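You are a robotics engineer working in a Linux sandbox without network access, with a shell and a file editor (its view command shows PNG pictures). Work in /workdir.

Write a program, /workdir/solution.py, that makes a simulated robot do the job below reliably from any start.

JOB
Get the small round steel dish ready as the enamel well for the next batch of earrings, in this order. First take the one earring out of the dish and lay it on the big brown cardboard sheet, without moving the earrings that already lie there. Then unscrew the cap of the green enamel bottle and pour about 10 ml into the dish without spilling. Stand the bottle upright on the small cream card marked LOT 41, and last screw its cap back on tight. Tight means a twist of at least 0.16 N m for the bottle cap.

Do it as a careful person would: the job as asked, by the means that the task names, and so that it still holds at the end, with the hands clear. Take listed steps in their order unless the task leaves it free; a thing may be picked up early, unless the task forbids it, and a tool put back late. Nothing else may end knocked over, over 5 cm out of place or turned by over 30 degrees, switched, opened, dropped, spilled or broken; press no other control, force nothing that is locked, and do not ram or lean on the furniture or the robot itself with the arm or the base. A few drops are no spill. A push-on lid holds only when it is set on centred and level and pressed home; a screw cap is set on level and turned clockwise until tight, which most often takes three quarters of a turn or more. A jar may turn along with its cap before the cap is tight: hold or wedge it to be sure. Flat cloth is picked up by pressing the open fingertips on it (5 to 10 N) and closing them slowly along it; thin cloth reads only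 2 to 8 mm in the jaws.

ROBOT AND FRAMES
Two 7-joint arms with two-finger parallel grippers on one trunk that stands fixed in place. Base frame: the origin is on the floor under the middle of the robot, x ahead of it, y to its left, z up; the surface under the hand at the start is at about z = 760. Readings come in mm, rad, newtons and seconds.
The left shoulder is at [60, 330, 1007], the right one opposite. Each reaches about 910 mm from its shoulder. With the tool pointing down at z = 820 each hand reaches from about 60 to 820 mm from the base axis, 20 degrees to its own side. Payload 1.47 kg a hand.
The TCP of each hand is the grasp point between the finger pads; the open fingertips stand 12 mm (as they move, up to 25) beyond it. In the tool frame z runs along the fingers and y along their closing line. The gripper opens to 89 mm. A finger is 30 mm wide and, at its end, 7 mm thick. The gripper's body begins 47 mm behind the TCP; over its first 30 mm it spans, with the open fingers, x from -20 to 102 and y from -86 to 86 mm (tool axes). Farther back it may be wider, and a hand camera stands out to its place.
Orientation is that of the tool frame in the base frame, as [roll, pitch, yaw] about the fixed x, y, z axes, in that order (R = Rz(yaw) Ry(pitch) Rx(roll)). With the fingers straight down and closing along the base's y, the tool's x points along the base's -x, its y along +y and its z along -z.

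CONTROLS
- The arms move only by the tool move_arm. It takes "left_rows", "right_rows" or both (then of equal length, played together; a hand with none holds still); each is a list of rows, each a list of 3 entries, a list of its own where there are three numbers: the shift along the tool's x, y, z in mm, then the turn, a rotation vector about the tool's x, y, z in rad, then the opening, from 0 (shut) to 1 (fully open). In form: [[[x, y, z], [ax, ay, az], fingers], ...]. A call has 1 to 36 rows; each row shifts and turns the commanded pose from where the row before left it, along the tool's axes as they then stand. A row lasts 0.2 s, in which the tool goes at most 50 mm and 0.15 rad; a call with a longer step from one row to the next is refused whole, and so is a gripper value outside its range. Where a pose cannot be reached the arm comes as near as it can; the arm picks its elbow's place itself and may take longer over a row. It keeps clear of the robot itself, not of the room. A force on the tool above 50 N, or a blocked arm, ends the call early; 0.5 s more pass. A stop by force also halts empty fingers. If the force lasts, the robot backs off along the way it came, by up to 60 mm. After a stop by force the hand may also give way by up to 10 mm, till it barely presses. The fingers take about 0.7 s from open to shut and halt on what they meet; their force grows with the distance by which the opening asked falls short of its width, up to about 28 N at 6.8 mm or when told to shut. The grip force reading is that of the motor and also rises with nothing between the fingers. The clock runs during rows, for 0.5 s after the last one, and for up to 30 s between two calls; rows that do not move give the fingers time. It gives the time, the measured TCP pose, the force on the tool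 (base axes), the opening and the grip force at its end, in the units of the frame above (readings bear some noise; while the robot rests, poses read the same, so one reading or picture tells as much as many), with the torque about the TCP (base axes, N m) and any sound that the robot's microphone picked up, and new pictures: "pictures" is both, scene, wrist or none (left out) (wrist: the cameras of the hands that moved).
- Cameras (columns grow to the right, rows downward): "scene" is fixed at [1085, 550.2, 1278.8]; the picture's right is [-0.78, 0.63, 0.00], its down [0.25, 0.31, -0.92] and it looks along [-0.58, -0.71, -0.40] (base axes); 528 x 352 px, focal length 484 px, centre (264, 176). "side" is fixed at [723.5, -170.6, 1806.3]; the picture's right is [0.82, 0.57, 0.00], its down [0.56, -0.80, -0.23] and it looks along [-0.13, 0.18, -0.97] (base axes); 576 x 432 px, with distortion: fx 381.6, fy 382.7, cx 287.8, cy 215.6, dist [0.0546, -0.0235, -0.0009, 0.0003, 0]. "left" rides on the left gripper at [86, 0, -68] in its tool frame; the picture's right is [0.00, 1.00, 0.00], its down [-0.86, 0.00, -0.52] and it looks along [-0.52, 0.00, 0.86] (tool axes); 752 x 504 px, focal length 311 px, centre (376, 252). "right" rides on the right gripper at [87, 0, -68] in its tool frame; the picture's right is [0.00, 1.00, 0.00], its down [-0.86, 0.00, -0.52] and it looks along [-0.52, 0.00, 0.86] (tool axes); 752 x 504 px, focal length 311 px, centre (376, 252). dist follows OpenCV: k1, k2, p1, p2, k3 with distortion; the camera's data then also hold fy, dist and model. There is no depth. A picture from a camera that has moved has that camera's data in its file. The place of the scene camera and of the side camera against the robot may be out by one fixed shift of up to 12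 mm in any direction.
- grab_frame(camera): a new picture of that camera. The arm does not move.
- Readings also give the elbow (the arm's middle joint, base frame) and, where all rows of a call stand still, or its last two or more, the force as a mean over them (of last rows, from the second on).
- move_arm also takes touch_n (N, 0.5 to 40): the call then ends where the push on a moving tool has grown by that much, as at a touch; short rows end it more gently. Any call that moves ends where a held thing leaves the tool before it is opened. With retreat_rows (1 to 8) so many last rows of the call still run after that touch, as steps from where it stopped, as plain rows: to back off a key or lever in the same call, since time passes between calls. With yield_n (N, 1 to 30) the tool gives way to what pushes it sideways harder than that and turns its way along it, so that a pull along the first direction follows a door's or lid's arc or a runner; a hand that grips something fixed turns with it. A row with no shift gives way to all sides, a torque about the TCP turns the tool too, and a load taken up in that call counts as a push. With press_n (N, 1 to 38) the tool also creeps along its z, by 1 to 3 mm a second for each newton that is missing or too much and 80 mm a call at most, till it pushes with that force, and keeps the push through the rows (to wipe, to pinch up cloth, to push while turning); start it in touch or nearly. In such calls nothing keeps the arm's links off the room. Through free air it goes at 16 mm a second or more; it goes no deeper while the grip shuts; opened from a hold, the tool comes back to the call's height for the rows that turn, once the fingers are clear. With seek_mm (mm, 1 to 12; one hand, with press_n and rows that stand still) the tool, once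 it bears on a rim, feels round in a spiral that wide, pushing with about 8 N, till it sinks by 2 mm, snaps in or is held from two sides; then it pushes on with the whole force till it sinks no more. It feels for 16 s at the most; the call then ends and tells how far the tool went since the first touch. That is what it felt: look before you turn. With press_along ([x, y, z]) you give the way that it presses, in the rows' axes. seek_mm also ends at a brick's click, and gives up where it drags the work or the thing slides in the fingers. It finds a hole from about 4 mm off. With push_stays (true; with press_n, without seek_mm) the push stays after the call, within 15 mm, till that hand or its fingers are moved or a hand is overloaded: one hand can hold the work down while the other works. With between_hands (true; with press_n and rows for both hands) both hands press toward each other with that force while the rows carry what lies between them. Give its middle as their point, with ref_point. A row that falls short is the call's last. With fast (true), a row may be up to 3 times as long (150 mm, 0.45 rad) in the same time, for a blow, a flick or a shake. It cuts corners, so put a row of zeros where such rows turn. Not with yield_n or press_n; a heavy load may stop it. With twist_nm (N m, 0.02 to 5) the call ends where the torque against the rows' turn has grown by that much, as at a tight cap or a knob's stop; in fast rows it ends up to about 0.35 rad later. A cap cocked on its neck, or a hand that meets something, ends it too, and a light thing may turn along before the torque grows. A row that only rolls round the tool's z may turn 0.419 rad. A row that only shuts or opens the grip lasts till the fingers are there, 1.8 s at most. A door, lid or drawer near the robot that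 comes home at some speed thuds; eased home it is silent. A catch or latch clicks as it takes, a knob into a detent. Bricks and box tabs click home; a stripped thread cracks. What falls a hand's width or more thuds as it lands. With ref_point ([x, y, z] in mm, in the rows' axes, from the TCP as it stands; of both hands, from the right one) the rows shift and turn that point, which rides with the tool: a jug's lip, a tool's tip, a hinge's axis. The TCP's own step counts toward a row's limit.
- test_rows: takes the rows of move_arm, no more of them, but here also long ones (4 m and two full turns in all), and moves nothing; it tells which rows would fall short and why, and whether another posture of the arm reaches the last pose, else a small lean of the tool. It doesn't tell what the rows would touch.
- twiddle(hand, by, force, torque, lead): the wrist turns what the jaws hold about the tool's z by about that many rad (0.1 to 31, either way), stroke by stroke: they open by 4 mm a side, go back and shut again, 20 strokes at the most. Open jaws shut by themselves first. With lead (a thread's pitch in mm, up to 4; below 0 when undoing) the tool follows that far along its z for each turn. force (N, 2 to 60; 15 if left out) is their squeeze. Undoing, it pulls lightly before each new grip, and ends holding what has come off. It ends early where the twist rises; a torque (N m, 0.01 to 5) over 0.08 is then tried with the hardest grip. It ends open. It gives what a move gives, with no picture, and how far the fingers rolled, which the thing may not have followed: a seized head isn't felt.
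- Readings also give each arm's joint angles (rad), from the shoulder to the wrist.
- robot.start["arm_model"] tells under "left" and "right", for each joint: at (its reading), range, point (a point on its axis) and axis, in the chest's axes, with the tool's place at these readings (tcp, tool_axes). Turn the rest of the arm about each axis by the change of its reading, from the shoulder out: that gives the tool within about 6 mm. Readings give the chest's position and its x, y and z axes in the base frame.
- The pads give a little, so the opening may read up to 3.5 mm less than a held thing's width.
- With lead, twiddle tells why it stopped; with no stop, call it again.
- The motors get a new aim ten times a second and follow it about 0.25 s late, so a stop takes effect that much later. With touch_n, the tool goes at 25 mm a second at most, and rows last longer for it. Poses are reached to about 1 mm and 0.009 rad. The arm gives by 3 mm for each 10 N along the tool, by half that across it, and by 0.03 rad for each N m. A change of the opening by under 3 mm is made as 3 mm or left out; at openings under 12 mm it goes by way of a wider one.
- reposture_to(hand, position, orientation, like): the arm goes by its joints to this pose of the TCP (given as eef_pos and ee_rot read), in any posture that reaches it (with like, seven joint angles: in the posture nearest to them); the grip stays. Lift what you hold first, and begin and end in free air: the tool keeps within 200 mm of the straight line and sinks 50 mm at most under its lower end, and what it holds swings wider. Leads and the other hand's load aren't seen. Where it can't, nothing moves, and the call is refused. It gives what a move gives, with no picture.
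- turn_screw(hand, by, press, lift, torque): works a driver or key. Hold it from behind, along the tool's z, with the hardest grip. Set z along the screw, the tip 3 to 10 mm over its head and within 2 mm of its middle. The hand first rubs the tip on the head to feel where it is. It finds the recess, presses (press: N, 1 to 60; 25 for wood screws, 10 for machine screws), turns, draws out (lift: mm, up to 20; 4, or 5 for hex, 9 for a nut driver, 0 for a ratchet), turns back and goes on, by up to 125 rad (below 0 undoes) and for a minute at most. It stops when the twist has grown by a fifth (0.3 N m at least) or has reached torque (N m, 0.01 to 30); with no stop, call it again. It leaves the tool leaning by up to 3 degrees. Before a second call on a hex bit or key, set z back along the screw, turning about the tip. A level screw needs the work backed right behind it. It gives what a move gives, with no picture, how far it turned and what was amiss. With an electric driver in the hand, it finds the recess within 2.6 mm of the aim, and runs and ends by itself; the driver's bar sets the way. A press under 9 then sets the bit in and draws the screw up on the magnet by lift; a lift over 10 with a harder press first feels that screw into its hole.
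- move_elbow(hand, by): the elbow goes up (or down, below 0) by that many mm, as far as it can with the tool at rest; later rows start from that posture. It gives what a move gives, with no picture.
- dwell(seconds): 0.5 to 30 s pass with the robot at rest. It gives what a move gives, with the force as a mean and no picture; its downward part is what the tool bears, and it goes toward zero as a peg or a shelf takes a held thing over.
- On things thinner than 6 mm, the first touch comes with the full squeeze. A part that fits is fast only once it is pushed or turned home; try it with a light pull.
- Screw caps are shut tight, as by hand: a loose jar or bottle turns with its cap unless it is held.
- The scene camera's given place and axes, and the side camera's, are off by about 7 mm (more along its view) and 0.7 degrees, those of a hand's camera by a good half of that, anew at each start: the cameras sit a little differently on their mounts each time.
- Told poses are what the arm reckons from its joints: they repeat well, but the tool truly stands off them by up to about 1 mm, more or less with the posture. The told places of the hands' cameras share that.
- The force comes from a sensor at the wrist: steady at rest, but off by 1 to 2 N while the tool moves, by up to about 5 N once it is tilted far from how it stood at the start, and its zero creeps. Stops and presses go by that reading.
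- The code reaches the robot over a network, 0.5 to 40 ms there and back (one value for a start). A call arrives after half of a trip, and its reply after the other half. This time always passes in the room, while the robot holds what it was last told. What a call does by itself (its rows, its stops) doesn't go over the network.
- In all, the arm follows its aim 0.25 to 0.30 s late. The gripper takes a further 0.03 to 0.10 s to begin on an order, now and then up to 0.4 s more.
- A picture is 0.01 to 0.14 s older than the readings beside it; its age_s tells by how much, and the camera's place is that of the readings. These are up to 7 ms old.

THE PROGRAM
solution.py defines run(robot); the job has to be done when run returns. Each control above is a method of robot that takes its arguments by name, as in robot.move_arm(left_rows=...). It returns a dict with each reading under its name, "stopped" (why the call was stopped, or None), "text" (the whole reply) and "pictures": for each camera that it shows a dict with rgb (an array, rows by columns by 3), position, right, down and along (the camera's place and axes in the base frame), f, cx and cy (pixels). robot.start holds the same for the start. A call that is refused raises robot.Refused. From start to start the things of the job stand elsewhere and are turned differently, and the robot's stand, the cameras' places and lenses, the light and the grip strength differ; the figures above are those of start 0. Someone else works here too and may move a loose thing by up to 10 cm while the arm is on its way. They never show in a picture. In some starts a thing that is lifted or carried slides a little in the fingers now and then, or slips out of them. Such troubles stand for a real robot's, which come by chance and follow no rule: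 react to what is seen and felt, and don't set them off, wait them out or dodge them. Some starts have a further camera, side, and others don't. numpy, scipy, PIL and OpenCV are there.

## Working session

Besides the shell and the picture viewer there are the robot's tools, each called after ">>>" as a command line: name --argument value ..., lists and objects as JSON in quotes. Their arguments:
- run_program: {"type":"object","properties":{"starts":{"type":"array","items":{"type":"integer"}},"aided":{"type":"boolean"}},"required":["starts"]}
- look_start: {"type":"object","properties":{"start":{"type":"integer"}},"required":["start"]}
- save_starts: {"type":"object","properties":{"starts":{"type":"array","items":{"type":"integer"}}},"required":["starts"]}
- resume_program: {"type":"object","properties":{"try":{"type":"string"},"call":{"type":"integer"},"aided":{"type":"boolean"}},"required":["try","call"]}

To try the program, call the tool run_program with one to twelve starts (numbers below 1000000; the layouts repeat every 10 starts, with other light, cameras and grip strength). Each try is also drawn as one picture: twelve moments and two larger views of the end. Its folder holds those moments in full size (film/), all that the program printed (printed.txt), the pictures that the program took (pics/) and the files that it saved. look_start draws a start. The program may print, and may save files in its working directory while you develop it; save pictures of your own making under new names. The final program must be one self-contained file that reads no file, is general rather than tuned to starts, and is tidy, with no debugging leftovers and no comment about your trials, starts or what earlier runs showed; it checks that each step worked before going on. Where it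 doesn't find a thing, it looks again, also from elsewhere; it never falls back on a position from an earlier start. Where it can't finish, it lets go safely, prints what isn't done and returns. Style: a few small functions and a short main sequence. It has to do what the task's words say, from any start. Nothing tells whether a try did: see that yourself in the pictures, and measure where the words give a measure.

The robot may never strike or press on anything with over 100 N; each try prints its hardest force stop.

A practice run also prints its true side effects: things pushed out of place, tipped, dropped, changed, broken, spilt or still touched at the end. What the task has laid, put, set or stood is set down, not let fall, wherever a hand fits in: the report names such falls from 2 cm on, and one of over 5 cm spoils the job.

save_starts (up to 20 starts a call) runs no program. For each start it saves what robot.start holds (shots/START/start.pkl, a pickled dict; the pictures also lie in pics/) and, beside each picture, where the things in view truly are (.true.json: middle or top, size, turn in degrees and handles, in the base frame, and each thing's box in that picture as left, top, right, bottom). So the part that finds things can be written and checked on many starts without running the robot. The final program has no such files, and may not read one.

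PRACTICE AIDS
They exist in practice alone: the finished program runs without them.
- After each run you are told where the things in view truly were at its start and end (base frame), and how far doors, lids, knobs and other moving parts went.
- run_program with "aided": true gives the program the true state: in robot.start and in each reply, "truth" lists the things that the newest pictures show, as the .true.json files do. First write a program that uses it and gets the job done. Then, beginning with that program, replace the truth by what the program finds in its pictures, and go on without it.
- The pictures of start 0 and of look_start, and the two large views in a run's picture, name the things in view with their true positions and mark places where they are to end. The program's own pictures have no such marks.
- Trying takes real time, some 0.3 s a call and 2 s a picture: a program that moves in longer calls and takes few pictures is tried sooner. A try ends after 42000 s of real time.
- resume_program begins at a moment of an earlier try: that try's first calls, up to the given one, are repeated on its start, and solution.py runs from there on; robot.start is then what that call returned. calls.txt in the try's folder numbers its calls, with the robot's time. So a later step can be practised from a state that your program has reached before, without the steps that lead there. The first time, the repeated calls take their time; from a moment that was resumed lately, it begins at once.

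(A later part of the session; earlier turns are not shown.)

>>> run_program --starts '[20,21,22,23,24,25,26,27,28,29]' --aided true

```text
start 20: the program ran to its end; ended at 123 s after 96 calls; force stops 0; side effects: enamel green tipped; picture: runs/013_start20/film.png
truly, at the start (base frame, mm): green earring middle [590.0, -60.0, 769.0], turned 90.0 degrees; cardboard sheet middle [758.0, -183.0, 762.0], turned 90.0 degrees; green enamel bottle middle [639.0, 145.0, 806.0], turned -72.0 degrees; steel dish middle [590.0, -60.0, 774.0], turned 90.0 degrees; lot card middle [480.0, 20.0, 760.0], turned 90.0 degrees; bottle cap middle [515.0, 330.0, 852.0], turned 90.0 degrees; bottle cap middle [570.0, 275.0, 852.0], turned 90.0 degrees; bottle cap middle [639.0, 145.0, 848.0], turned -72.0 degrees; black enamel bottle middle [515.0, 330.0, 808.0], turned 90.0 degrees; yellow enamel bottle middle [570.0, 275.0, 808.0], turned 90.0 degrees; bottle cap middle [575.0, 385.0, 852.0], turned 90.0 degrees; bottle cap middle [510.0, 450.0, 864.0], turned -90.0 degrees; spray button middle [685.0, 87.0, 861.0], slid to -0.0 (shut 0.0, open 5.0); white enamel bottle middle [575.0, 385.0, 808.0], turned 90.0 degrees
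truly, at the end (base frame, mm): green earring middle [712.0, -116.0, 765.0], turned 177.0 degrees; cardboard sheet middle [758.0, -183.0, 762.0], turned 90.0 degrees; green enamel bottle middle [435.0, -113.0, 777.0], turned -51.0 degrees; steel dish middle [591.0, -51.0, 774.0], turned 90.0 degrees; lot card middle [480.0, 20.0, 760.0], turned 90.0 degrees; bottle cap middle [468.0, -87.0, 777.0], turned -51.0 degrees; cigarette butt middle [575.0, -440.0, 767.0], turned -20.0 degrees; lump of char middle [602.0, -445.0, 767.0], turned 90.0 degrees; black ashtray middle [621.0, -453.0, 774.0], turned 89.0 degrees; lump of char middle [625.0, -448.0, 766.0], turned 130.0 degrees; twisted foil scrap middle [624.0, -462.0, 768.0], turned 90.0 degrees; twisted foil scrap middle [626.0, -483.0, 769.0], turned 90.0 degrees; twisted foil scrap middle [653.0, -484.0, 768.0], turned 90.0 degrees; cigarette butt middle [668.0, -464.0, 767.0], turned 36.0 degrees
truly, parts that move: spray button slides from 0 (shut) to 5 (open) mm: -0 at the start, -0 to -0 on the way, -0 at the end
Not done: open the green bottle (the green bottle is not to be seen).

start 21: the program ran to its end; ended at 55 s after 46 calls; force stops 0; side effects: earring stock green is still touched; picture: runs/013_start21/film.png
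truly, at the start (base frame, mm): green earring middle [640.0, -60.0, 769.0], turned 90.0 degrees; cardboard sheet middle [808.0, -183.0, 762.0], turned 90.0 degrees; green enamel bottle middle [718.0, 210.0, 806.0], turned 7.0 degrees; steel dish middle [640.0, -60.0, 774.0], turned 90.0 degrees; lot card middle [532.0, 69.0, 760.0], turned -114.0 degrees; bottle cap middle [565.0, 330.0, 852.0], turned 90.0 degrees; bottle cap middle [620.0, 275.0, 852.0], turned 90.0 degrees; black enamel bottle middle [565.0, 330.0, 808.0], turned 90.0 degrees; bottle cap middle [560.0, 450.0, 864.0], turned -90.0 degrees; yellow enamel bottle middle [620.0, 275.0, 808.0], turned 90.0 degrees; bottle cap middle [625.0, 385.0, 852.0], turned 90.0 degrees; hardener bottle middle [560.0, 450.0, 814.0], turned -90.0 degrees; white enamel bottle middle [625.0, 385.0, 808.0], turned 90.0 degrees; bottle cap middle [718.0, 210.0, 848.0], turned 7.0 degrees; spray button middle [735.0, 87.0, 861.0], slid to -0.0 (shut 0.0, open 5.0); wooden stirrer middle [565.0, 547.0, 828.0], turned 90.0 degrees
truly, at the end (base frame, mm): green earring middle [761.0, -144.0, 824.0], turned 3.0 degrees; cardboard sheet middle [808.0, -183.0, 762.0], turned 90.0 degrees; green enamel bottle middle [718.0, 210.0, 806.0], turned 7.0 degrees; steel dish middle [642.0, -56.0, 774.0], turned 90.0 degrees; lot card middle [532.0, 69.0, 760.0], turned -114.0 degrees; black-dotted earring middle [827.0, -130.0, 765.0], turned 91.0 degrees; black-dotted earring middle [831.0, -116.0, 765.0], turned 87.0 degrees; black-dotted earring middle [832.0, -103.0, 765.0], turned 93.0 degrees; black-dotted earring middle [849.0, -146.0, 766.0], turned 90.0 degrees; black-dotted earring middle [849.0, -133.0, 766.0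], turned 89.0 degrees; black-dotted earring middle [850.0, -160.0, 766.0], turned 85.0 degrees; black-dotted earring middle [848.0, -174.0, 766.0], turned 94.0 degrees; black-dotted earring middle [832.0, -90.0, 765.0], turned 90.0 degrees; black-dotted earring middle [849.0, -118.0, 766.0], turned 85.0 degrees; black-dotted earring middle [850.0, -188.0, 766.0], turned 91.0 degrees; black-dotted earring middle [849.0, -104.0, 766.0], turned 91.0 degrees
truly, parts that move: spray button slides from 0 (shut) to 5 (open) mm: -0 at the start, -0 to -0 on the way, -0 at the end
Not done: lay the earring on the sheet, open the green bottle (the right hand cannot reach [ 764. -117.  835.]).

start 22: the program ran to its end; ended at 134 s after 93 calls; force stops 0; side effects: enamel green is still touched; enamel green/cap is still touched; picture: runs/013_start22/film.png
truly, at the start (base frame, mm): green earring middle [590.0, -60.0, 769.0], turned 90.0 degrees; cardboard sheet middle [758.0, -183.0, 762.0], turned 90.0 degrees; green enamel bottle middle [802.0, 65.0, 806.0], turned -55.0 degrees; steel dish middle [590.0, -60.0, 774.0], turned 90.0 degrees; lot card middle [483.0, -7.0, 760.0], turned 8.0 degrees; bottle cap middle [570.0, 275.0, 852.0], turned 90.0 degrees; bottle cap middle [515.0, 330.0, 852.0], turned 90.0 degrees; spray button middle [685.0, 87.0, 861.0], slid to -0.0 (shut 0.0, open 5.0); yellow enamel bottle middle [570.0, 275.0, 808.0], turned 90.0 degrees; black enamel bottle middle [515.0, 330.0, 808.0], turned 90.0 degrees; bottle cap middle [575.0, 385.0, 852.0], turned 90.0 degrees; thinner spray bottle middle [685.0, 87.0, 805.0], turned 30.0 degrees; bottle cap middle [510.0, 450.0, 864.0], turned -90.0 degrees;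 bottle cap middle [742.0, 125.0, 837.0], turned 90.0 degrees; white enamel bottle middle [575.0, 385.0, 808.0], turned 90.0 degrees
truly, at the end (base frame, mm): cardboard sheet middle [758.0, -183.0, 762.0], turned 90.0 degrees; green enamel bottle middle [389.0, -152.0, 806.0], turned -56.0 degrees; steel dish middle [590.0, -58.0, 774.0], turned 94.0 degrees; lot card middle [483.0, -7.0, 760.0], turned 8.0 degrees; bottle cap middle [361.0, 200.0, 905.0], turned -153.0 degrees; bottle cap middle [515.0, 330.0, 852.0], turned 90.0 degrees; bottle cap middle [570.0, 275.0, 852.0], turned 90.0 degrees; black enamel bottle middle [515.0, 330.0, 808.0], turned 90.0 degrees; yellow enamel bottle middle [570.0, 275.0, 808.0], turned 90.0 degrees; bottle cap middle [575.0, 385.0, 852.0], turned 90.0 degrees; bottle cap middle [510.0, 450.0, 864.0], turned -90.0 degrees; white enamel bottle middle [575.0, 385.0, 808.0], turned 90.0 degrees; hardener bottle middle [510.0, 450.0, 814.0], turned -90.0 degrees; cigarette butt middle [575.0, -440.0, 767.0], turned -20.0 degrees; spray button middle [685.0, 87.0, 861.0], slid to -0.0 (shut 0.0, open 5.0); red earring middle [713.0, -34.0, 762.0], turned -101.0 degrees
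truly, parts that move: spray button slides from 0 (shut) to 5 (open) mm: -0 at the start, -0 to -0 on the way, -0 at the end
Done.

start 23: the program ran to its end; ended at 88 s after 81 calls; force stops 0; side effects: none; picture: runs/013_start23/film.png
truly, at the start (base frame, mm): green earring middle [640.0, -110.0, 769.0], turned 90.0 degrees; cardboard sheet middle [808.0, -233.0, 762.0], turned 90.0 degrees; green enamel bottle middle [875.0, 190.0, 806.0], turned -125.0 degrees; steel dish middle [640.0, -110.0, 774.0], turned 90.0 degrees; lot card middle [530.0, -30.0, 760.0], turned 90.0 degrees; bottle cap middle [565.0, 280.0, 852.0], turned 90.0 degrees; bottle cap middle [620.0, 225.0, 852.0], turned 90.0 degrees; black enamel bottle middle [565.0, 280.0, 808.0], turned 90.0 degrees; bottle cap middle [560.0, 400.0, 864.0], turned -90.0 degrees; bottle cap middle [625.0, 335.0, 852.0], turned 90.0 degrees; yellow enamel bottle middle [620.0, 225.0, 808.0], turned 90.0 degrees; white enamel bottle middle [625.0, 335.0, 808.0], turned 90.0 degrees; hardener bottle middle [560.0, 400.0, 814.0], turned -90.0 degrees; spray button middle [735.0, 37.0, 861.0], slid to -0.0 (shut 0.0, open 5.0); wooden stirrer middle [565.0, 497.0, 828.0], turned 90.0 degrees; mixing cup middle [735.0, 270.0, 786.0], turned 90.0 degrees
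truly, at the end (base frame, mm): cardboard sheet middle [808.0, -234.0, 762.0], turned 90.0 degrees; green enamel bottle middle [875.0, 190.0, 806.0], turned -125.0 degrees; steel dish middle [649.0, -105.0, 774.0], turned 91.0 degrees; lot card middle [530.0, -30.0, 760.0], turned 90.0 degrees; bottle cap middle [875.0, 190.0, 848.0], turned -125.0 degrees; blanks drawer middle [900.0, 277.0, 834.0], slid to -0.0 (shut 0.0, open 85.0); bottle cap middle [792.0, 75.0, 837.0], turned 90.0 degrees; yellow drawer middle [900.0, 277.0, 779.0], slid to 0.0 (shut 0.0, open 85.0); stained stirring stick middle [811.0, 118.0, 761.0], turned 140.0 degrees; red enamel bottle middle [792.0, 75.0, 800.0], turned 90.0 degrees; mixing cup middle [735.0, 270.0, 786.0], turned 90.0 degrees; red drawer middle [900.0, 350.0, 834.0], slid to 0.0 (shut 0.0, open 85.0); findings chest middle [897.0, 350.0, 816.0], turned -90.0 degrees; spray button middle [735.0, 37.0, 861.0], slid to -0.0 (shut 0.0, open 5.0); muddy-dotted earring middle [947.0, 157.0, 762.0], turned -70.0 degrees; rejects drawer middle [900.0, 350.0, 779.0], slid to 0.0 (shut 0.0, open 85.0)
truly, parts that move: spray button slides from 0 (shut) to 5 (open) mm: -0 at the start, -0 to -0 on the way, -0 at the end; blanks drawer slides from 0 (shut) to 85 (open) mm: -0 at the start, -0 to -0 on the way, -0 at the end; yellow drawer slides from 0 (shut) to 85 (open) mm: 0 at the start, 0 to 0 on the way, 0 at the end; red drawer slides from 0 (shut) to 85 (open) mm: 0 at the start, 0 to 0 on the way, 0 at the end; rejects drawer slides from 0 (shut) to 85 (open) mm: 0 at the start, 0 to 0 on the way, 0 at the end
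Not done: open the green bottle (the green bottle has moved).

start 24: the program ran to its end; ended at 140 s after 93 calls; force stops 0; side effects: enamel green is still touched; enamel green/cap is still touched; picture: runs/013_start24/film.png
truly, at the start (base frame, mm): green earring middle [590.0, -110.0, 769.0], turned 90.0 degrees; cardboard sheet middle [758.0, -233.0, 762.0], turned 90.0 degrees; green enamel bottle middle [828.0, 103.0, 806.0], turned -35.0 degrees; steel dish middle [590.0, -110.0, 774.0], turned 90.0 degrees; lot card middle [471.0, 1.0, 760.0], turned 84.0 degrees; bottle cap middle [515.0, 280.0, 852.0], turned 90.0 degrees; bottle cap middle [570.0, 225.0, 852.0], turned 90.0 degrees; black enamel bottle middle [515.0, 280.0, 808.0], turned 90.0 degrees; yellow enamel bottle middle [570.0, 225.0, 808.0], turned 90.0 degrees; bottle cap middle [575.0, 335.0, 852.0], turned 90.0 degrees; bottle cap middle [510.0, 400.0, 864.0], turned -90.0 degrees; spray button middle [685.0, 37.0, 861.0], slid to -0.0 (shut 0.0, open 5.0); white enamel bottle middle [575.0, 335.0, 808.0], turned 90.0 degrees; hardener bottle middle [510.0, 400.0, 814.0], turned -90.0 degrees; cigarette butt middle [575.0, -490.0, 767.0], turned -20.0 degrees; thinner spray bottle middle [685.0, 37.0, 805.0], turned 30.0 degrees
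truly, at the end (base frame, mm): cardboard sheet middle [758.0, -233.0, 762.0], turned 90.0 degrees; green enamel bottle middle [387.0, -151.0, 806.0], turned -32.0 degrees; steel dish middle [591.0, -109.0, 774.0], turned 90.0 degrees; lot card middle [471.0, 1.0, 760.0], turned 84.0 degrees; bottle cap middle [362.0, 203.0, 907.0], turned -133.0 degrees; bottle cap middle [515.0, 280.0, 852.0], turned 90.0 degrees; black enamel bottle middle [515.0, 280.0, 808.0], turned 90.0 degrees; bottle cap middle [570.0, 225.0, 852.0], turned 90.0 degrees; yellow enamel bottle middle [570.0, 225.0, 808.0], turned 90.0 degrees; bottle cap middle [510.0, 400.0, 864.0], turned -90.0 degrees; bottle cap middle [575.0, 335.0, 852.0], turned 90.0 degrees; hardener bottle middle [510.0, 400.0, 814.0], turned -90.0 degrees; white enamel bottle middle [575.0, 335.0, 808.0], turned 90.0 degrees; red earring middle [713.0, -84.0, 762.0], turned -101.0 degrees; red earring middle [713.0, -74.0, 772.0], turned -55.0 degrees; red earring middle [712.0, -83.0, 768.0], turned -22.0 degrees
truly, parts that move: spray button slides from 0 (shut) to 5 (open) mm: -0 at the start, -0 to -0 on the way, -0 at the end; blanks drawer slides from 0 (shut) to 85 (open) mm: -0 at the start, -0 to -0 on the way, -0 at the end
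Done.

start 25: the program ran to its end; ended at 94 s after 80 calls; force stops 0; side effects: none; picture: runs/013_start25/film.png
truly, at the start (base frame, mm): green earring middle [590.0, -110.0, 769.0], turned 90.0 degrees; cardboard sheet middle [758.0, -233.0, 762.0], turned 90.0 degrees; green enamel bottle middle [887.0, 88.0, 806.0], turned 13.0 degrees; steel dish middle [590.0, -110.0, 774.0], turned 90.0 degrees; lot card middle [471.0, 8.0, 760.0], turned -178.0 degrees; bottle cap middle [515.0, 280.0, 852.0], turned 90.0 degrees; bottle cap middle [570.0, 225.0, 852.0], turned 90.0 degrees; black enamel bottle middle [515.0, 280.0, 808.0], turned 90.0 degrees; yellow enamel bottle middle [570.0, 225.0, 808.0], turned 90.0 degrees; bottle cap middle [575.0, 335.0, 852.0], turned 90.0 degrees; bottle cap middle [510.0, 400.0, 864.0], turned -90.0 degrees; white enamel bottle middle [575.0, 335.0, 808.0], turned 90.0 degrees; spray button middle [685.0, 37.0, 861.0], slid to -0.0 (shut 0.0, open 5.0); hardener bottle middle [510.0, 400.0, 814.0], turned -90.0 degrees; thinner spray bottle middle [685.0, 37.0, 805.0], turned 30.0 degrees; mixing cup middle [685.0, 270.0, 786.0], turned 90.0 degrees
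truly, at the end (base frame, mm): green earring middle [720.0, -283.0, 765.0], turned 54.0 degrees; cardboard sheet middle [758.0, -233.0, 762.0], turned 90.0 degrees; green enamel bottle middle [887.0, 88.0, 806.0], turned 13.0 degrees; steel dish middle [591.0, -103.0, 774.0], turned 90.0 degrees; lot card middle [471.0, 8.0, 760.0], turned -178.0 degrees; bottle cap middle [515.0, 280.0, 852.0], turned 90.0 degrees; bottle cap middle [510.0, 400.0, 864.0], turned -90.0 degrees; black enamel bottle middle [515.0, 280.0, 808.0], turned 90.0 degrees; bottle cap middle [575.0, 335.0, 852.0], turned 90.0 degrees; bottle cap middle [570.0, 225.0, 852.0], turned 90.0 degrees; hardener bottle middle [510.0, 400.0, 814.0], turned -90.0 degrees; white enamel bottle middle [575.0, 335.0, 808.0], turned 90.0 degrees; yellow enamel bottle middle [570.0, 225.0, 808.0], turned 90.0 degrees; wooden stirrer middle [515.0, 497.0, 828.0], turned 90.0 degrees; stick tin middle [515.0, 480.0, 795.0], turned 90.0 degrees; cigarette butt middle [575.0, -490.0, 767.0], turned -20.0 degrees
truly, parts that move: spray button slides from 0 (shut) to 5 (open) mm: -0 at the start, -0 to -0 on the way, -0 at the end
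Not done: lay the earring on the sheet, open the green bottle (the earring is not to be seen).

start 26: the program ran to its end; ended at 135 s after 93 calls; force stops 0; side effects: enamel green is still touched; enamel green/cap is still touched; picture: runs/013_start26/film.png
truly, at the start (base frame, mm): green earring middle [590.0, -60.0, 769.0], turned 90.0 degrees; cardboard sheet middle [758.0, -183.0, 762.0], turned 90.0 degrees; green enamel bottle middle [818.0, 239.0, 806.0], turned -128.0 degrees; steel dish middle [590.0, -60.0, 774.0], turned 90.0 degrees; lot card middle [488.0, -102.0, 760.0], turned 0.0 degrees; bottle cap middle [570.0, 275.0, 852.0], turned 90.0 degrees; bottle cap middle [515.0, 330.0, 852.0], turned 90.0 degrees; yellow enamel bottle middle [570.0, 275.0, 808.0], turned 90.0 degrees; black enamel bottle middle [515.0, 330.0, 808.0], turned 90.0 degrees; bottle cap middle [575.0, 385.0, 852.0], turned 90.0 degrees; spray button middle [685.0, 87.0, 861.0], slid to -0.0 (shut 0.0, open 5.0); bottle cap middle [510.0, 450.0, 864.0], turned -90.0 degrees; white enamel bottle middle [575.0, 385.0, 808.0], turned 90.0 degrees; thinner spray bottle middle [685.0, 87.0, 805.0], turned 30.0 degrees; hardener bottle middle [510.0, 450.0, 814.0], turned -90.0 degrees; bottle cap middle [742.0, 125.0, 837.0], turned 90.0 degrees
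truly, at the end (base frame, mm): cardboard sheet middle [758.0, -183.0, 762.0], turned 90.0 degrees; green enamel bottle middle [387.0, -150.0, 806.0], turned -127.0 degrees; steel dish middle [599.0, -58.0, 774.0], turned 89.0 degrees; lot card middle [488.0, -102.0, 760.0], turned 0.0 degrees; bottle cap middle [358.0, 199.0, 907.0], turned 133.0 degrees; bottle cap middle [515.0, 330.0, 852.0], turned 90.0 degrees; bottle cap middle [570.0, 275.0, 852.0], turned 90.0 degrees; black enamel bottle middle [515.0, 330.0, 808.0], turned 90.0 degrees; yellow enamel bottle middle [570.0, 275.0, 808.0], turned 90.0 degrees; bottle cap middle [575.0, 385.0, 852.0], turned 90.0 degrees; bottle cap middle [510.0, 450.0, 864.0], turned -90.0 degrees; white enamel bottle middle [575.0, 385.0, 808.0], turned 90.0 degrees; hardener bottle middle [510.0, 450.0, 814.0], turned -90.0 degrees; cigarette butt middle [575.0, -440.0, 767.0], turned -20.0 degrees; spray button middle [685.0, 87.0, 861.0], slid to -0.0 (shut 0.0, open 5.0); red earring middle [713.0, -34.0, 762.0], turned -101.0 degrees
truly, parts that move: spray button slides from 0 (shut) to 5 (open) mm: -0 at the start, -0 to -0 on the way, -0 at the end; blanks drawer slides from 0 (shut) to 85 (open) mm: -0 at the start, -0 to -0 on the way, -0 at the end
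Done.

start 27: the program ran to its end; ended at 78 s after 65 calls; force stops 1, the hardest at 50 N; side effects: none; picture: runs/013_start27/film.png
truly, at the start (base frame, mm): cardboard sheet middle [808.0, -184.0, 762.0], turned 90.0 degrees; green enamel bottle middle [542.0, 141.0, 806.0], turned -92.0 degrees; steel dish middle [640.0, -60.0, 774.0], turned 90.0 degrees; lot card middle [542.0, 58.0, 760.0], turned -104.0 degrees; bottle cap middle [565.0, 330.0, 852.0], turned 90.0 degrees; bottle cap middle [542.0, 141.0, 848.0], turned -92.0 degrees; bottle cap middle [620.0, 275.0, 852.0], turned 90.0 degrees; black enamel bottle middle [565.0, 330.0, 808.0], turned 90.0 degrees; bottle cap middle [560.0, 450.0, 864.0], turned -90.0 degrees; bottle cap middle [625.0, 385.0, 852.0], turned 90.0 degrees; yellow enamel bottle middle [620.0, 275.0, 808.0], turned 90.0 degrees; hardener bottle middle [560.0, 450.0, 814.0], turned -90.0 degrees; white enamel bottle middle [625.0, 385.0, 808.0], turned 90.0 degrees; spray button middle [735.0, 86.0, 861.0], slid to -0.0 (shut 0.0, open 5.0); wooden stirrer middle [565.0, 547.0, 828.0], turned 90.0 degrees; stick tin middle [565.0, 530.0, 795.0], turned 90.0 degrees
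truly, at the end (base frame, mm): green earring middle [715.0, -30.0, 762.0], turned -106.0 degrees; cardboard sheet middle [808.0, -177.0, 762.0], turned 88.0 degrees; green enamel bottle middle [542.0, 141.0, 806.0], turned -92.0 degrees; steel dish middle [641.0, -55.0, 774.0], turned 90.0 degrees; lot card middle [542.0, 58.0, 760.0], turned -104.0 degrees; red earring middle [763.0, -25.0, 772.0], turned -55.0 degrees; red earring middle [762.0, -34.0, 768.0], turned -22.0 degrees; red earring middle [765.0, -26.0, 769.0], turned -87.0 degrees; red earring middle [763.0, -35.0, 762.0], turned -101.0 degrees; red earring middle [776.0, -39.0, 771.0], turned 82.0 degrees; red earring middle [762.0, -23.0, 762.0], turned 94.0 degrees; red earring middle [766.0, -27.0, 764.0], turned -7.0 degrees; red earring middle [772.0, -35.0, 766.0], turned -50.0 degrees; red earring middle [776.0, -18.0, 770.0], turned -125.0 degrees; red earring middle [767.0, -12.0, 765.0], turned 136.0 degrees; red earring middle [776.0, -34.0, 769.0], turned 25.0 degrees
truly, parts that move: spray button slides from 0 (shut) to 5 (open) mm: -0 at the start, -0 to -0 on the way, -0 at the end
Not done: lay the earring on the sheet, open the green bottle (the right hand cannot reach [715. -30. 832.]).

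start 28: the program ran to its end; ended at 113 s after 93 calls; force stops 0; side effects: enamel green tipped; enamel green/cap was dropped, not set down; enamel green was dropped, not set down; picture: runs/013_start28/film.png
truly, at the start (base frame, mm): green earring middle [590.0, -60.0, 769.0], turned 90.0 degrees; cardboard sheet middle [758.0, -183.0, 762.0], turned 90.0 degrees; green enamel bottle middle [587.0, 220.0, 806.0], turned 35.0 degrees; steel dish middle [590.0, -60.0, 774.0], turned 90.0 degrees; lot card middle [480.0, 20.0, 760.0], turned 90.0 degrees; bottle cap middle [515.0, 330.0, 852.0], turned 90.0 degrees; bottle cap middle [570.0, 275.0, 852.0], turned 90.0 degrees; bottle cap middle [587.0, 220.0, 848.0], turned 35.0 degrees; black enamel bottle middle [515.0, 330.0, 808.0], turned 90.0 degrees; yellow enamel bottle middle [570.0, 275.0, 808.0], turned 90.0 degrees; bottle cap middle [575.0, 385.0, 852.0], turned 90.0 degrees; bottle cap middle [510.0, 450.0, 864.0], turned -90.0 degrees; white enamel bottle middle [575.0, 385.0, 808.0], turned 90.0 degrees; hardener bottle middle [510.0, 450.0, 814.0], turned -90.0 degrees; spray button middle [685.0, 87.0, 861.0], slid to -0.0 (shut 0.0, open 5.0); thinner spray bottle middle [685.0, 87.0, 805.0], turned 30.0 degrees
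truly, at the end (base frame, mm): green earring middle [716.0, -116.0, 765.0], turned 8.0 degrees; cardboard sheet middle [758.0, -183.0, 762.0], turned 90.0 degrees; green enamel bottle middle [386.0, -218.0, 777.0], turned -7.0 degrees; steel dish middle [591.0, -53.0, 774.0], turned 89.0 degrees; lot card middle [480.0, 20.0, 760.0], turned 90.0 degrees; bottle cap middle [381.0, -259.0, 777.0], turned -7.0 degrees; cigarette butt middle [575.0, -440.0, 767.0], turned -20.0 degrees; lump of char middle [602.0, -445.0, 767.0], turned 90.0 degrees; black ashtray middle [621.0, -453.0, 774.0], turned 89.0 degrees; lump of char middle [625.0, -448.0, 766.0], turned 130.0 degrees; twisted foil scrap middle [624.0, -462.0, 768.0], turned 90.0 degrees; bottle cap middle [515.0, 330.0, 852.0], turned 90.0 degrees; bottle cap middle [570.0, 275.0, 852.0], turned 90.0 degrees; twisted foil scrap middle [626.0, -483.0, 769.0], turned 90.0 degrees; twisted foil scrap middle [653.0, -484.0, 768.0], turned 90.0 degrees; cigarette butt middle [668.0, -464.0, 767.0], turned 36.0 degrees
truly, parts that move: spray button slides from 0 (shut) to 5 (open) mm: -0 at the start, -0 to -0 on the way, -0 at the end
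Not done: open the green bottle (the green bottle is not to be seen).

start 29: the program ran to its end; ended at 117 s after 90 calls; force stops 0; side effects: enamel green/cap was dropped, not set down; enamel green was dropped, not set down; picture: runs/013_start29/film.png
truly, at the start (base frame, mm): green earring middle [590.0, -11.0, 769.0], turned 90.0 degrees; cardboard sheet middle [758.0, -134.0, 762.0], turned 90.0 degrees; green enamel bottle middle [677.0, 252.0, 806.0], turned 153.0 degrees; steel dish middle [590.0, -10.0, 774.0], turned 90.0 degrees; lot card middle [511.0, 104.0, 760.0], turned 76.0 degrees; bottle cap middle [515.0, 380.0, 852.0], turned 90.0 degrees; bottle cap middle [570.0, 325.0, 852.0], turned 90.0 degrees; black enamel bottle middle [515.0, 380.0, 808.0], turned 90.0 degrees; yellow enamel bottle middle [570.0, 325.0, 808.0], turned 90.0 degrees; bottle cap middle [575.0, 435.0, 852.0], turned 90.0 degrees; bottle cap middle [677.0, 252.0, 848.0], turned 152.0 degrees; spray button middle [685.0, 136.0, 861.0], slid to -0.0 (shut 0.0, open 5.0); bottle cap middle [510.0, 500.0, 864.0], turned -90.0 degrees; white enamel bottle middle [575.0, 435.0, 808.0], turned 90.0 degrees; thinner spray bottle middle [685.0, 136.0, 805.0], turned 30.0 degrees; hardener bottle middle [510.0, 500.0, 814.0], turned -90.0 degrees
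truly, at the end (base frame, mm): green earring middle [720.0, -97.0, 765.0], turned 9.0 degrees; cardboard sheet middle [758.0, -133.0, 762.0], turned 90.0 degrees; green enamel bottle middle [396.0, -144.0, 806.0], turned 140.0 degrees; steel dish middle [591.0, -6.0, 774.0], turned 90.0 degrees; lot card middle [511.0, 104.0, 760.0], turned 76.0 degrees; bottle cap middle [396.0, -144.0, 848.0], turned 140.0 degrees; cigarette butt middle [575.0, -391.0, 767.0], turned -20.0 degrees; lump of char middle [602.0, -395.0, 767.0], turned 90.0 degrees; black ashtray middle [621.0, -403.0, 774.0], turned 89.0 degrees; bottle cap middle [570.0, 325.0, 852.0], turned 90.0 degrees; lump of char middle [625.0, -399.0, 766.0], turned 130.0 degrees; twisted foil scrap middle [624.0, -413.0, 768.0], turned 90.0 degrees; twisted foil scrap middle [626.0, -433.0, 769.0], turned 90.0 degrees; spray button middle [685.0, 136.0, 861.0], slid to -0.0 (shut 0.0, open 5.0); bottle cap middle [515.0, 380.0, 852.0], turned 90.0 degrees; lump of char middle [664.0, -398.0, 766.0], turned 170.0 degrees
truly, parts that move: spray button slides from 0 (shut) to 5 (open) mm: -0 at the start, -0 to -0 on the way, -0 at the end
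Not done: open the green bottle (the green bottle is not to be seen).
```

```bash
cd /workdir
for s in 20 28 29; do echo "#### $s"; sed -n '/lift_by_cap\/grip/,$p' runs/013_start$s/log.txt | grep -v "pic \|      " | cut -c1-230 | head -22; done
```

```text
#### 20
  72.8 l lift_by_cap/grip at [639.2, 147.9, 862.0] [343.0, 10.0] gap 0>26.5 F [-0.1, -0.2, 0.1] Mz 0.01  
  74.8 l fetch_bottle/lift_by_cap go [641.0, 147.0, 975.0, 343.0, 10.0] err [0.4, 0.1, 0.7] 0.2 gap 0>26.5 F [0.0, -0.1, -0.7] Mz 0.01  
  78.6 l open_bottle/fetch_bottle go [390.0, -150.0, 975.0, 343.0, 10.0] SHORT err [5.0, 5.7, -1.5] 1.8 gap 0>26.5 F [5.0, 10.8, 0.5] Mz 0.15  
  80.1 l open_bottle/fetch_bottle go [390.0, -150.0, 868.0, 344.0, 10.0] SHORT err [-3.8, -1.8, 30.5] 2.2 gap 0>26.5 F [0.2, -0.2, -0.5] Mz 0.01  
!! TROUBLE fetch_bottle the left hand cannot reach [ 390. -150.  868.]
  81.5 l lift_by_cap/rise go [384.0, -151.0, 930.0, 342.0, 10.0] err [-0.2, 0.6, 0.0] 0.1 gap 42>42.3 F [0.3, -0.3, 0.3] Mz 0.01  
  84.6 l lift_by_cap/locate go [567.0, 171.0, 1068.0, 343.0, 35.0] err [-0.1, -0.0, 0.3] 0.3 gap 42>42.1 F [0.2, -0.7, 0.3] Mz 0.06  
     TRUE green enamel bottle (435.0, -113.0, 777.0, -51.0, 90)
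  86.4 l lift_by_cap/locate go [529.0, 182.0, 1192.0, 343.0, 35.0] err [-0.3, -0.1, 0.2] 0.5 gap 42>42.3 F [0.3, -0.7, 0.2] Mz 0.05  
  88.2 l lift_by_cap/locate go [456.0, 325.0, 1230.0, 318.0, 35.0] err [-0.2, 0.3, 0.3] 0.1 gap 42>42.1 F [0.6, -0.8, 0.4] Mz 0.02  
  90.8 l lift_by_cap/locate go [602.0, 243.0, 1230.0, 358.0, 35.0] err [0.1, 1.2, -0.3] 0.2 gap 42>42.1 F [0.0, -0.4, 0.2] Mz 0.04  
  92.6 l lift_by_cap/locate go [636.0, 145.0, 1230.0, 318.0, 35.0] err [0.2, 0.2, 0.7] 0.4 gap 42>42.3 F [0.7, -0.6, 0.4] Mz 0.0  
  97.8 l fetch_bottle/lift_by_cap go [451.0, -89.0, 915.0, 313.0, 10.0] err [-0.6, -0.7, -0.2] 0.4 gap 42>42.1 F [0.2, -0.1, 0.2] Mz 0.0  
  98.8 l fetch_bottle/lift_by_cap go [444.0, -83.0, 966.0, 313.0, 10.0] err [-0.6, -0.4, -0.4] 0.4 gap 42>42.1 F [0.1, -0.1, -0.1] Mz 0.0  
!! TROUBLE fetch_bottle the green bottle has moved
  100.4 l lift_by_cap/locate go [404.0, -39.0, 1068.0, 313.0, 35.0] err [-0.3, 0.5, 0.7] 0.2 gap 42>42.1 F [0.6, -0.6, 0.4] Mz 0.0  
  102.0 l lift_by_cap/locate go [377.0, -10.0, 1192.0, 313.0, 35.0] err [1.6, 0.2, 0.1] 0.4 gap 42>42.1 F [0.4, -0.3, 0.1] Mz -0.01  
  103.7 l lift_by_cap/locate go [327.0, 117.0, 1230.0, 288.0, 35.0] err [-0.6, -1.0, -0.1] 0.1 gap 42>42.1 F [0.7, -0.6, 0.1] Mz -0.04  
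  105.5 l lift_by_cap/locate go [437.0, 63.0, 1230.0, 328.0, 35.0] err [0.8, 1.1, 0.7] 0.3 gap 42>42.1 F [-0.2, -0.4, 0.1] Mz 0.05  
  107.4 l lift_by_cap/locate go [507.0, -63.0, 1230.0, 288.0, 35.0] err [-0.8, -1.2, -0.5] 0.2 gap 42>42.1 F [0.4, -0.4, 0.4] Mz -0.02  
  109.8 l lift_by_cap/locate go [257.0, -117.0, 1230.0, 328.0, 35.0] err [0.3, 1.5, 0.5] 0.3 gap 42>42.1 F [0.4, -0.8, 0.3] Mz 0.04  
!! TROUBLE fetch_bottle the green bottle is not to be seen
#### 28
  70.7 l lift_by_cap/grip at [587.7, 221.6, 861.8] [348.0, 10.0] gap 0>26.5 F [-0.1, -0.2, 0.4] Mz 0.01  
  72.6 l fetch_bottle/lift_by_cap go [589.0, 221.0, 975.0, 348.0, 10.0] err [-0.4, -0.1, 0.2] 0.1 gap 0>26.5 F [0.3, -0.4, -0.4] Mz 0.01  
  76.6 l open_bottle/fetch_bottle go [390.0, -150.0, 975.0, 348.0, 10.0] SHORT err [8.1, 4.5, -0.2] 2.4 gap 0>26.5 F [4.1, 13.3, 0.3] Mz 0.13  
!! TROUBLE fetch_bottle the left hand cannot reach [ 390. -150.  975.]
  79.9 l lift_by_cap/locate go [512.0, 237.0, 1068.0, 348.0, 35.0] SHORT err [-0.5, -7.3, 14.9] 2.0 gap 42>41.9 F [-0.1, -0.6, 0.0] Mz 0.04   heard: thud
     TRUE green enamel bottle (386.0, -218.0, 777.0, -7.0, 90)
  81.3 l lift_by_cap/locate go [474.0, 245.0, 1192.0, 348.0, 35.0] err [0.2, -0.1, -0.4] 0.5 gap 42>41.9 F [0.0, -0.6, -0.1] Mz 0.04  
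  83.1 l lift_by_cap/locate go [395.0, 389.0, 1230.0, 323.0, 35.0] err [-0.5, -0.1, 0.3] 0.3 gap 42>41.9 F [0.2, -0.6, 0.0] Mz 0.04  
  85.1 l lift_by_cap/locate go [550.0, 304.0, 1230.0, 363.0, 35.0] err [0.7, 0.1, -1.1] 0.4 gap 42>41.9 F [0.3, -0.3, 0.3] Mz 0.03  
  86.9 l lift_by_cap/locate go [575.0, 209.0, 1230.0, 323.0, 35.0] err [0.2, -0.3, 0.4] 0.2 gap 42>41.9 F [0.6, -0.7, 0.7] Mz 0.02  
  89.1 l lift_by_cap/locate go [370.0, 124.0, 1230.0, 363.0, 35.0] err [0.2, -0.3, -0.7] 0.5 gap 42>41.9 F [0.4, -0.2, 0.4] Mz 0.02  
!! TROUBLE fetch_bottle the green bottle is not to be seen
  91.7 l lift_by_cap/locate go [512.0, 237.0, 1068.0, 348.0, 35.0] err [-0.7, -0.1, -0.7] 0.3 gap 42>41.9 F [0.1, -0.3, 0.2] Mz 0.02  
  93.2 l lift_by_cap/locate go [474.0, 245.0, 1192.0, 348.0, 35.0] err [-0.4, -0.5, 0.1] 0.4 gap 42>41.9 F [0.4, -0.5, 0.1] Mz 0.03  
  95.0 l lift_by_cap/locate go [395.0, 389.0, 1230.0, 323.0, 35.0] err [-0.4, -0.3, -0.2] 0.4 gap 42>41.9 F [0.4, -0.7, 0.1] Mz 0.02  
  96.8 l lift_by_cap/locate go [550.0, 304.0, 1230.0, 363.0, 35.0] err [1.2, 0.4, -0.0] 0.6 gap 42>41.9 F [0.1, -0.7, 0.0] Mz 0.05  
  98.6 l lift_by_cap/locate go [575.0, 209.0, 1230.0, 323.0, 35.0] err [-0.4, 0.1, -0.0] 0.5 gap 42>41.9 F [0.5, -0.4, 0.0] Mz 0.0  
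  100.8 l lift_by_cap/locate go [370.0, 124.0, 1230.0, 363.0, 35.0] err [-1.5, 0.1, 1.2] 0.2 gap 42>41.9 F [0.2, -0.4, 0.5] Mz 0.02  
!! TROUBLE fetch_bottle the green bottle is not to be seen
  103.3 l lift_by_cap/locate go [512.0, 237.0, 1068.0, 348.0, 35.0] err [0.9, 0.0, -0.7] 0.4 gap 42>41.9 F [0.2, -0.6, 0.5] Mz 0.03  
  104.9 l lift_by_cap/locate go [474.0, 245.0, 1192.0, 348.0, 35.0] err [0.4, -1.1, 0.5] 0.4 gap 42>41.9 F [0.2, -0.4, -0.2] Mz 0.02  
  106.8 l lift_by_cap/locate go [395.0, 389.0, 1230.0, 323.0, 35.0] err [0.1, 1.1, 0.7] 0.1 gap 42>41.9 F [0.5, -0.5, -0.3] Mz 0.01  
#### 29
  73.6 l lift_by_cap/grip at [676.3, 253.6, 862.2] [353.0, 10.0] gap 0>26.5 F [-0.3, -0.2, 0.3] Mz -0.01  
  75.2 l fetch_bottle/lift_by_cap go [678.0, 253.0, 975.0, 353.0, 10.0] err [-0.2, 0.3, -43.6] 0.1 gap 0>0.0 F [-0.6, -0.3, 0.0] Mz 0.0  STOP  the held thing left the tool; the commanded pose is now the measured 
!! TROUBLE fetch_bottle stopped in row 5 (left hand): the held thing left the tool; the commanded pose is now the measured one
  77.0 l lift_by_cap/locate go [601.0, 263.0, 1068.0, 353.0, 35.0] err [-0.3, 0.1, -0.3] 0.3 gap 42>41.6 F [-0.8, -0.6, 0.1] Mz 0.05  
     TRUE green enamel bottle (677.0, 255.0, 806.0, 138.0, 0)
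  78.6 l fetch_bottle/lift_by_cap go [667.0, 258.0, 915.0, 353.0, 10.0] err [0.6, 0.1, 0.5] 0.3 gap 42>41.6 F [0.1, -0.1, 0.3] Mz 0.0  
  80.0 l fetch_bottle/lift_by_cap go [674.0, 257.0, 876.0, 353.0, 10.0] err [-0.1, 0.6, -0.9] 0.3 gap 42>41.6 F [-0.3, -0.3, 0.2] Mz 0.01  
  81.9 l fetch_bottle/lift_by_cap go [678.0, 256.0, 850.0, 353.0, 10.0] err [0.1, 0.3, 0.5] 0.3 gap 42>41.6 F [-0.2, -0.3, 0.2] Mz 0.0 {'touch_n': 4} 
  82.9 l lift_by_cap/grip at [675.8, 256.5, 862.6] [353.0, 10.0] gap 0>26.5 F [-0.5, -0.2, 0.5] Mz -0.01  
  84.9 l fetch_bottle/lift_by_cap go [678.0, 256.0, 975.0, 353.0, 10.0] err [-0.2, 0.1, -0.9] 0.1 gap 0>26.5 F [-0.3, -0.3, -0.2] Mz 0.01  
  89.5 l open_bottle/fetch_bottle go [390.0, -150.0, 975.0, 353.0, 10.0] SHORT err [7.4, 5.0, -1.1] 2.2 gap 0>26.5 F [4.1, 11.7, 0.2] Mz 0.15  
!! TROUBLE fetch_bottle the left hand cannot reach [ 390. -150.  975.]
  93.1 l lift_by_cap/locate go [600.0, 266.0, 1068.0, 353.0, 35.0] SHORT err [0.3, -9.4, 16.3] 2.3 gap 42>42.4 F [-1.1, -0.9, 0.0] Mz 0.05   heard: thud
     TRUE green enamel bottle (396.0, -144.0, 806.0, 140.0, 0)
  94.6 l lift_by_cap/locate go [561.0, 270.0, 1192.0, 353.0, 35.0] err [-0.4, 0.2, 0.1] 0.3 gap 42>42.4 F [-0.8, -0.6, 0.0] Mz 0.04  
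  96.5 l lift_by_cap/locate go [478.0, 415.0, 1230.0, 328.0, 35.0] err [-0.1, -0.9, 0.1] 0.3 gap 42>42.4 F [-0.7, -0.5, 0.1] Mz 0.08  
  99.3 l lift_by_cap/locate go [640.0, 328.0, 1230.0, 368.0, 35.0] err [-0.5, 1.8, 0.6] 0.2 gap 42>42.4 F [-0.8, -0.3, 0.2] Mz 0.0  
  102.1 l lift_by_cap/locate go [658.0, 235.0, 1230.0, 328.0, 35.0] err [0.2, -1.0, -0.6] 0.3 gap 42>42.4 F [-0.9, -0.3, 0.1] Mz 0.05  
  104.5 l lift_by_cap/locate go [460.0, 148.0, 1230.0, 368.0, 35.0] err [-0.4, 0.8, -0.0] 0.5 gap 42>42.4 F [-0.7, -0.4, 0.4] Mz 0.01  
!! TROUBLE fetch_bottle the green bottle is not to be seen
  107.0 l lift_by_cap/locate go [600.0, 266.0, 1068.0, 353.0, 35.0] err [-0.3, -0.8, -0.7] 0.5 gap 42>42.4 F [-0.9, -0.5, 0.3] Mz 0.04  
  108.6 l lift_by_cap/locate go [561.0, 270.0, 1192.0, 353.0, 35.0] err [-0.3, 0.1, -0.1] 0.4 gap 42>42.4 F [-0.9, -0.5, 0.3] Mz 0.04  
```

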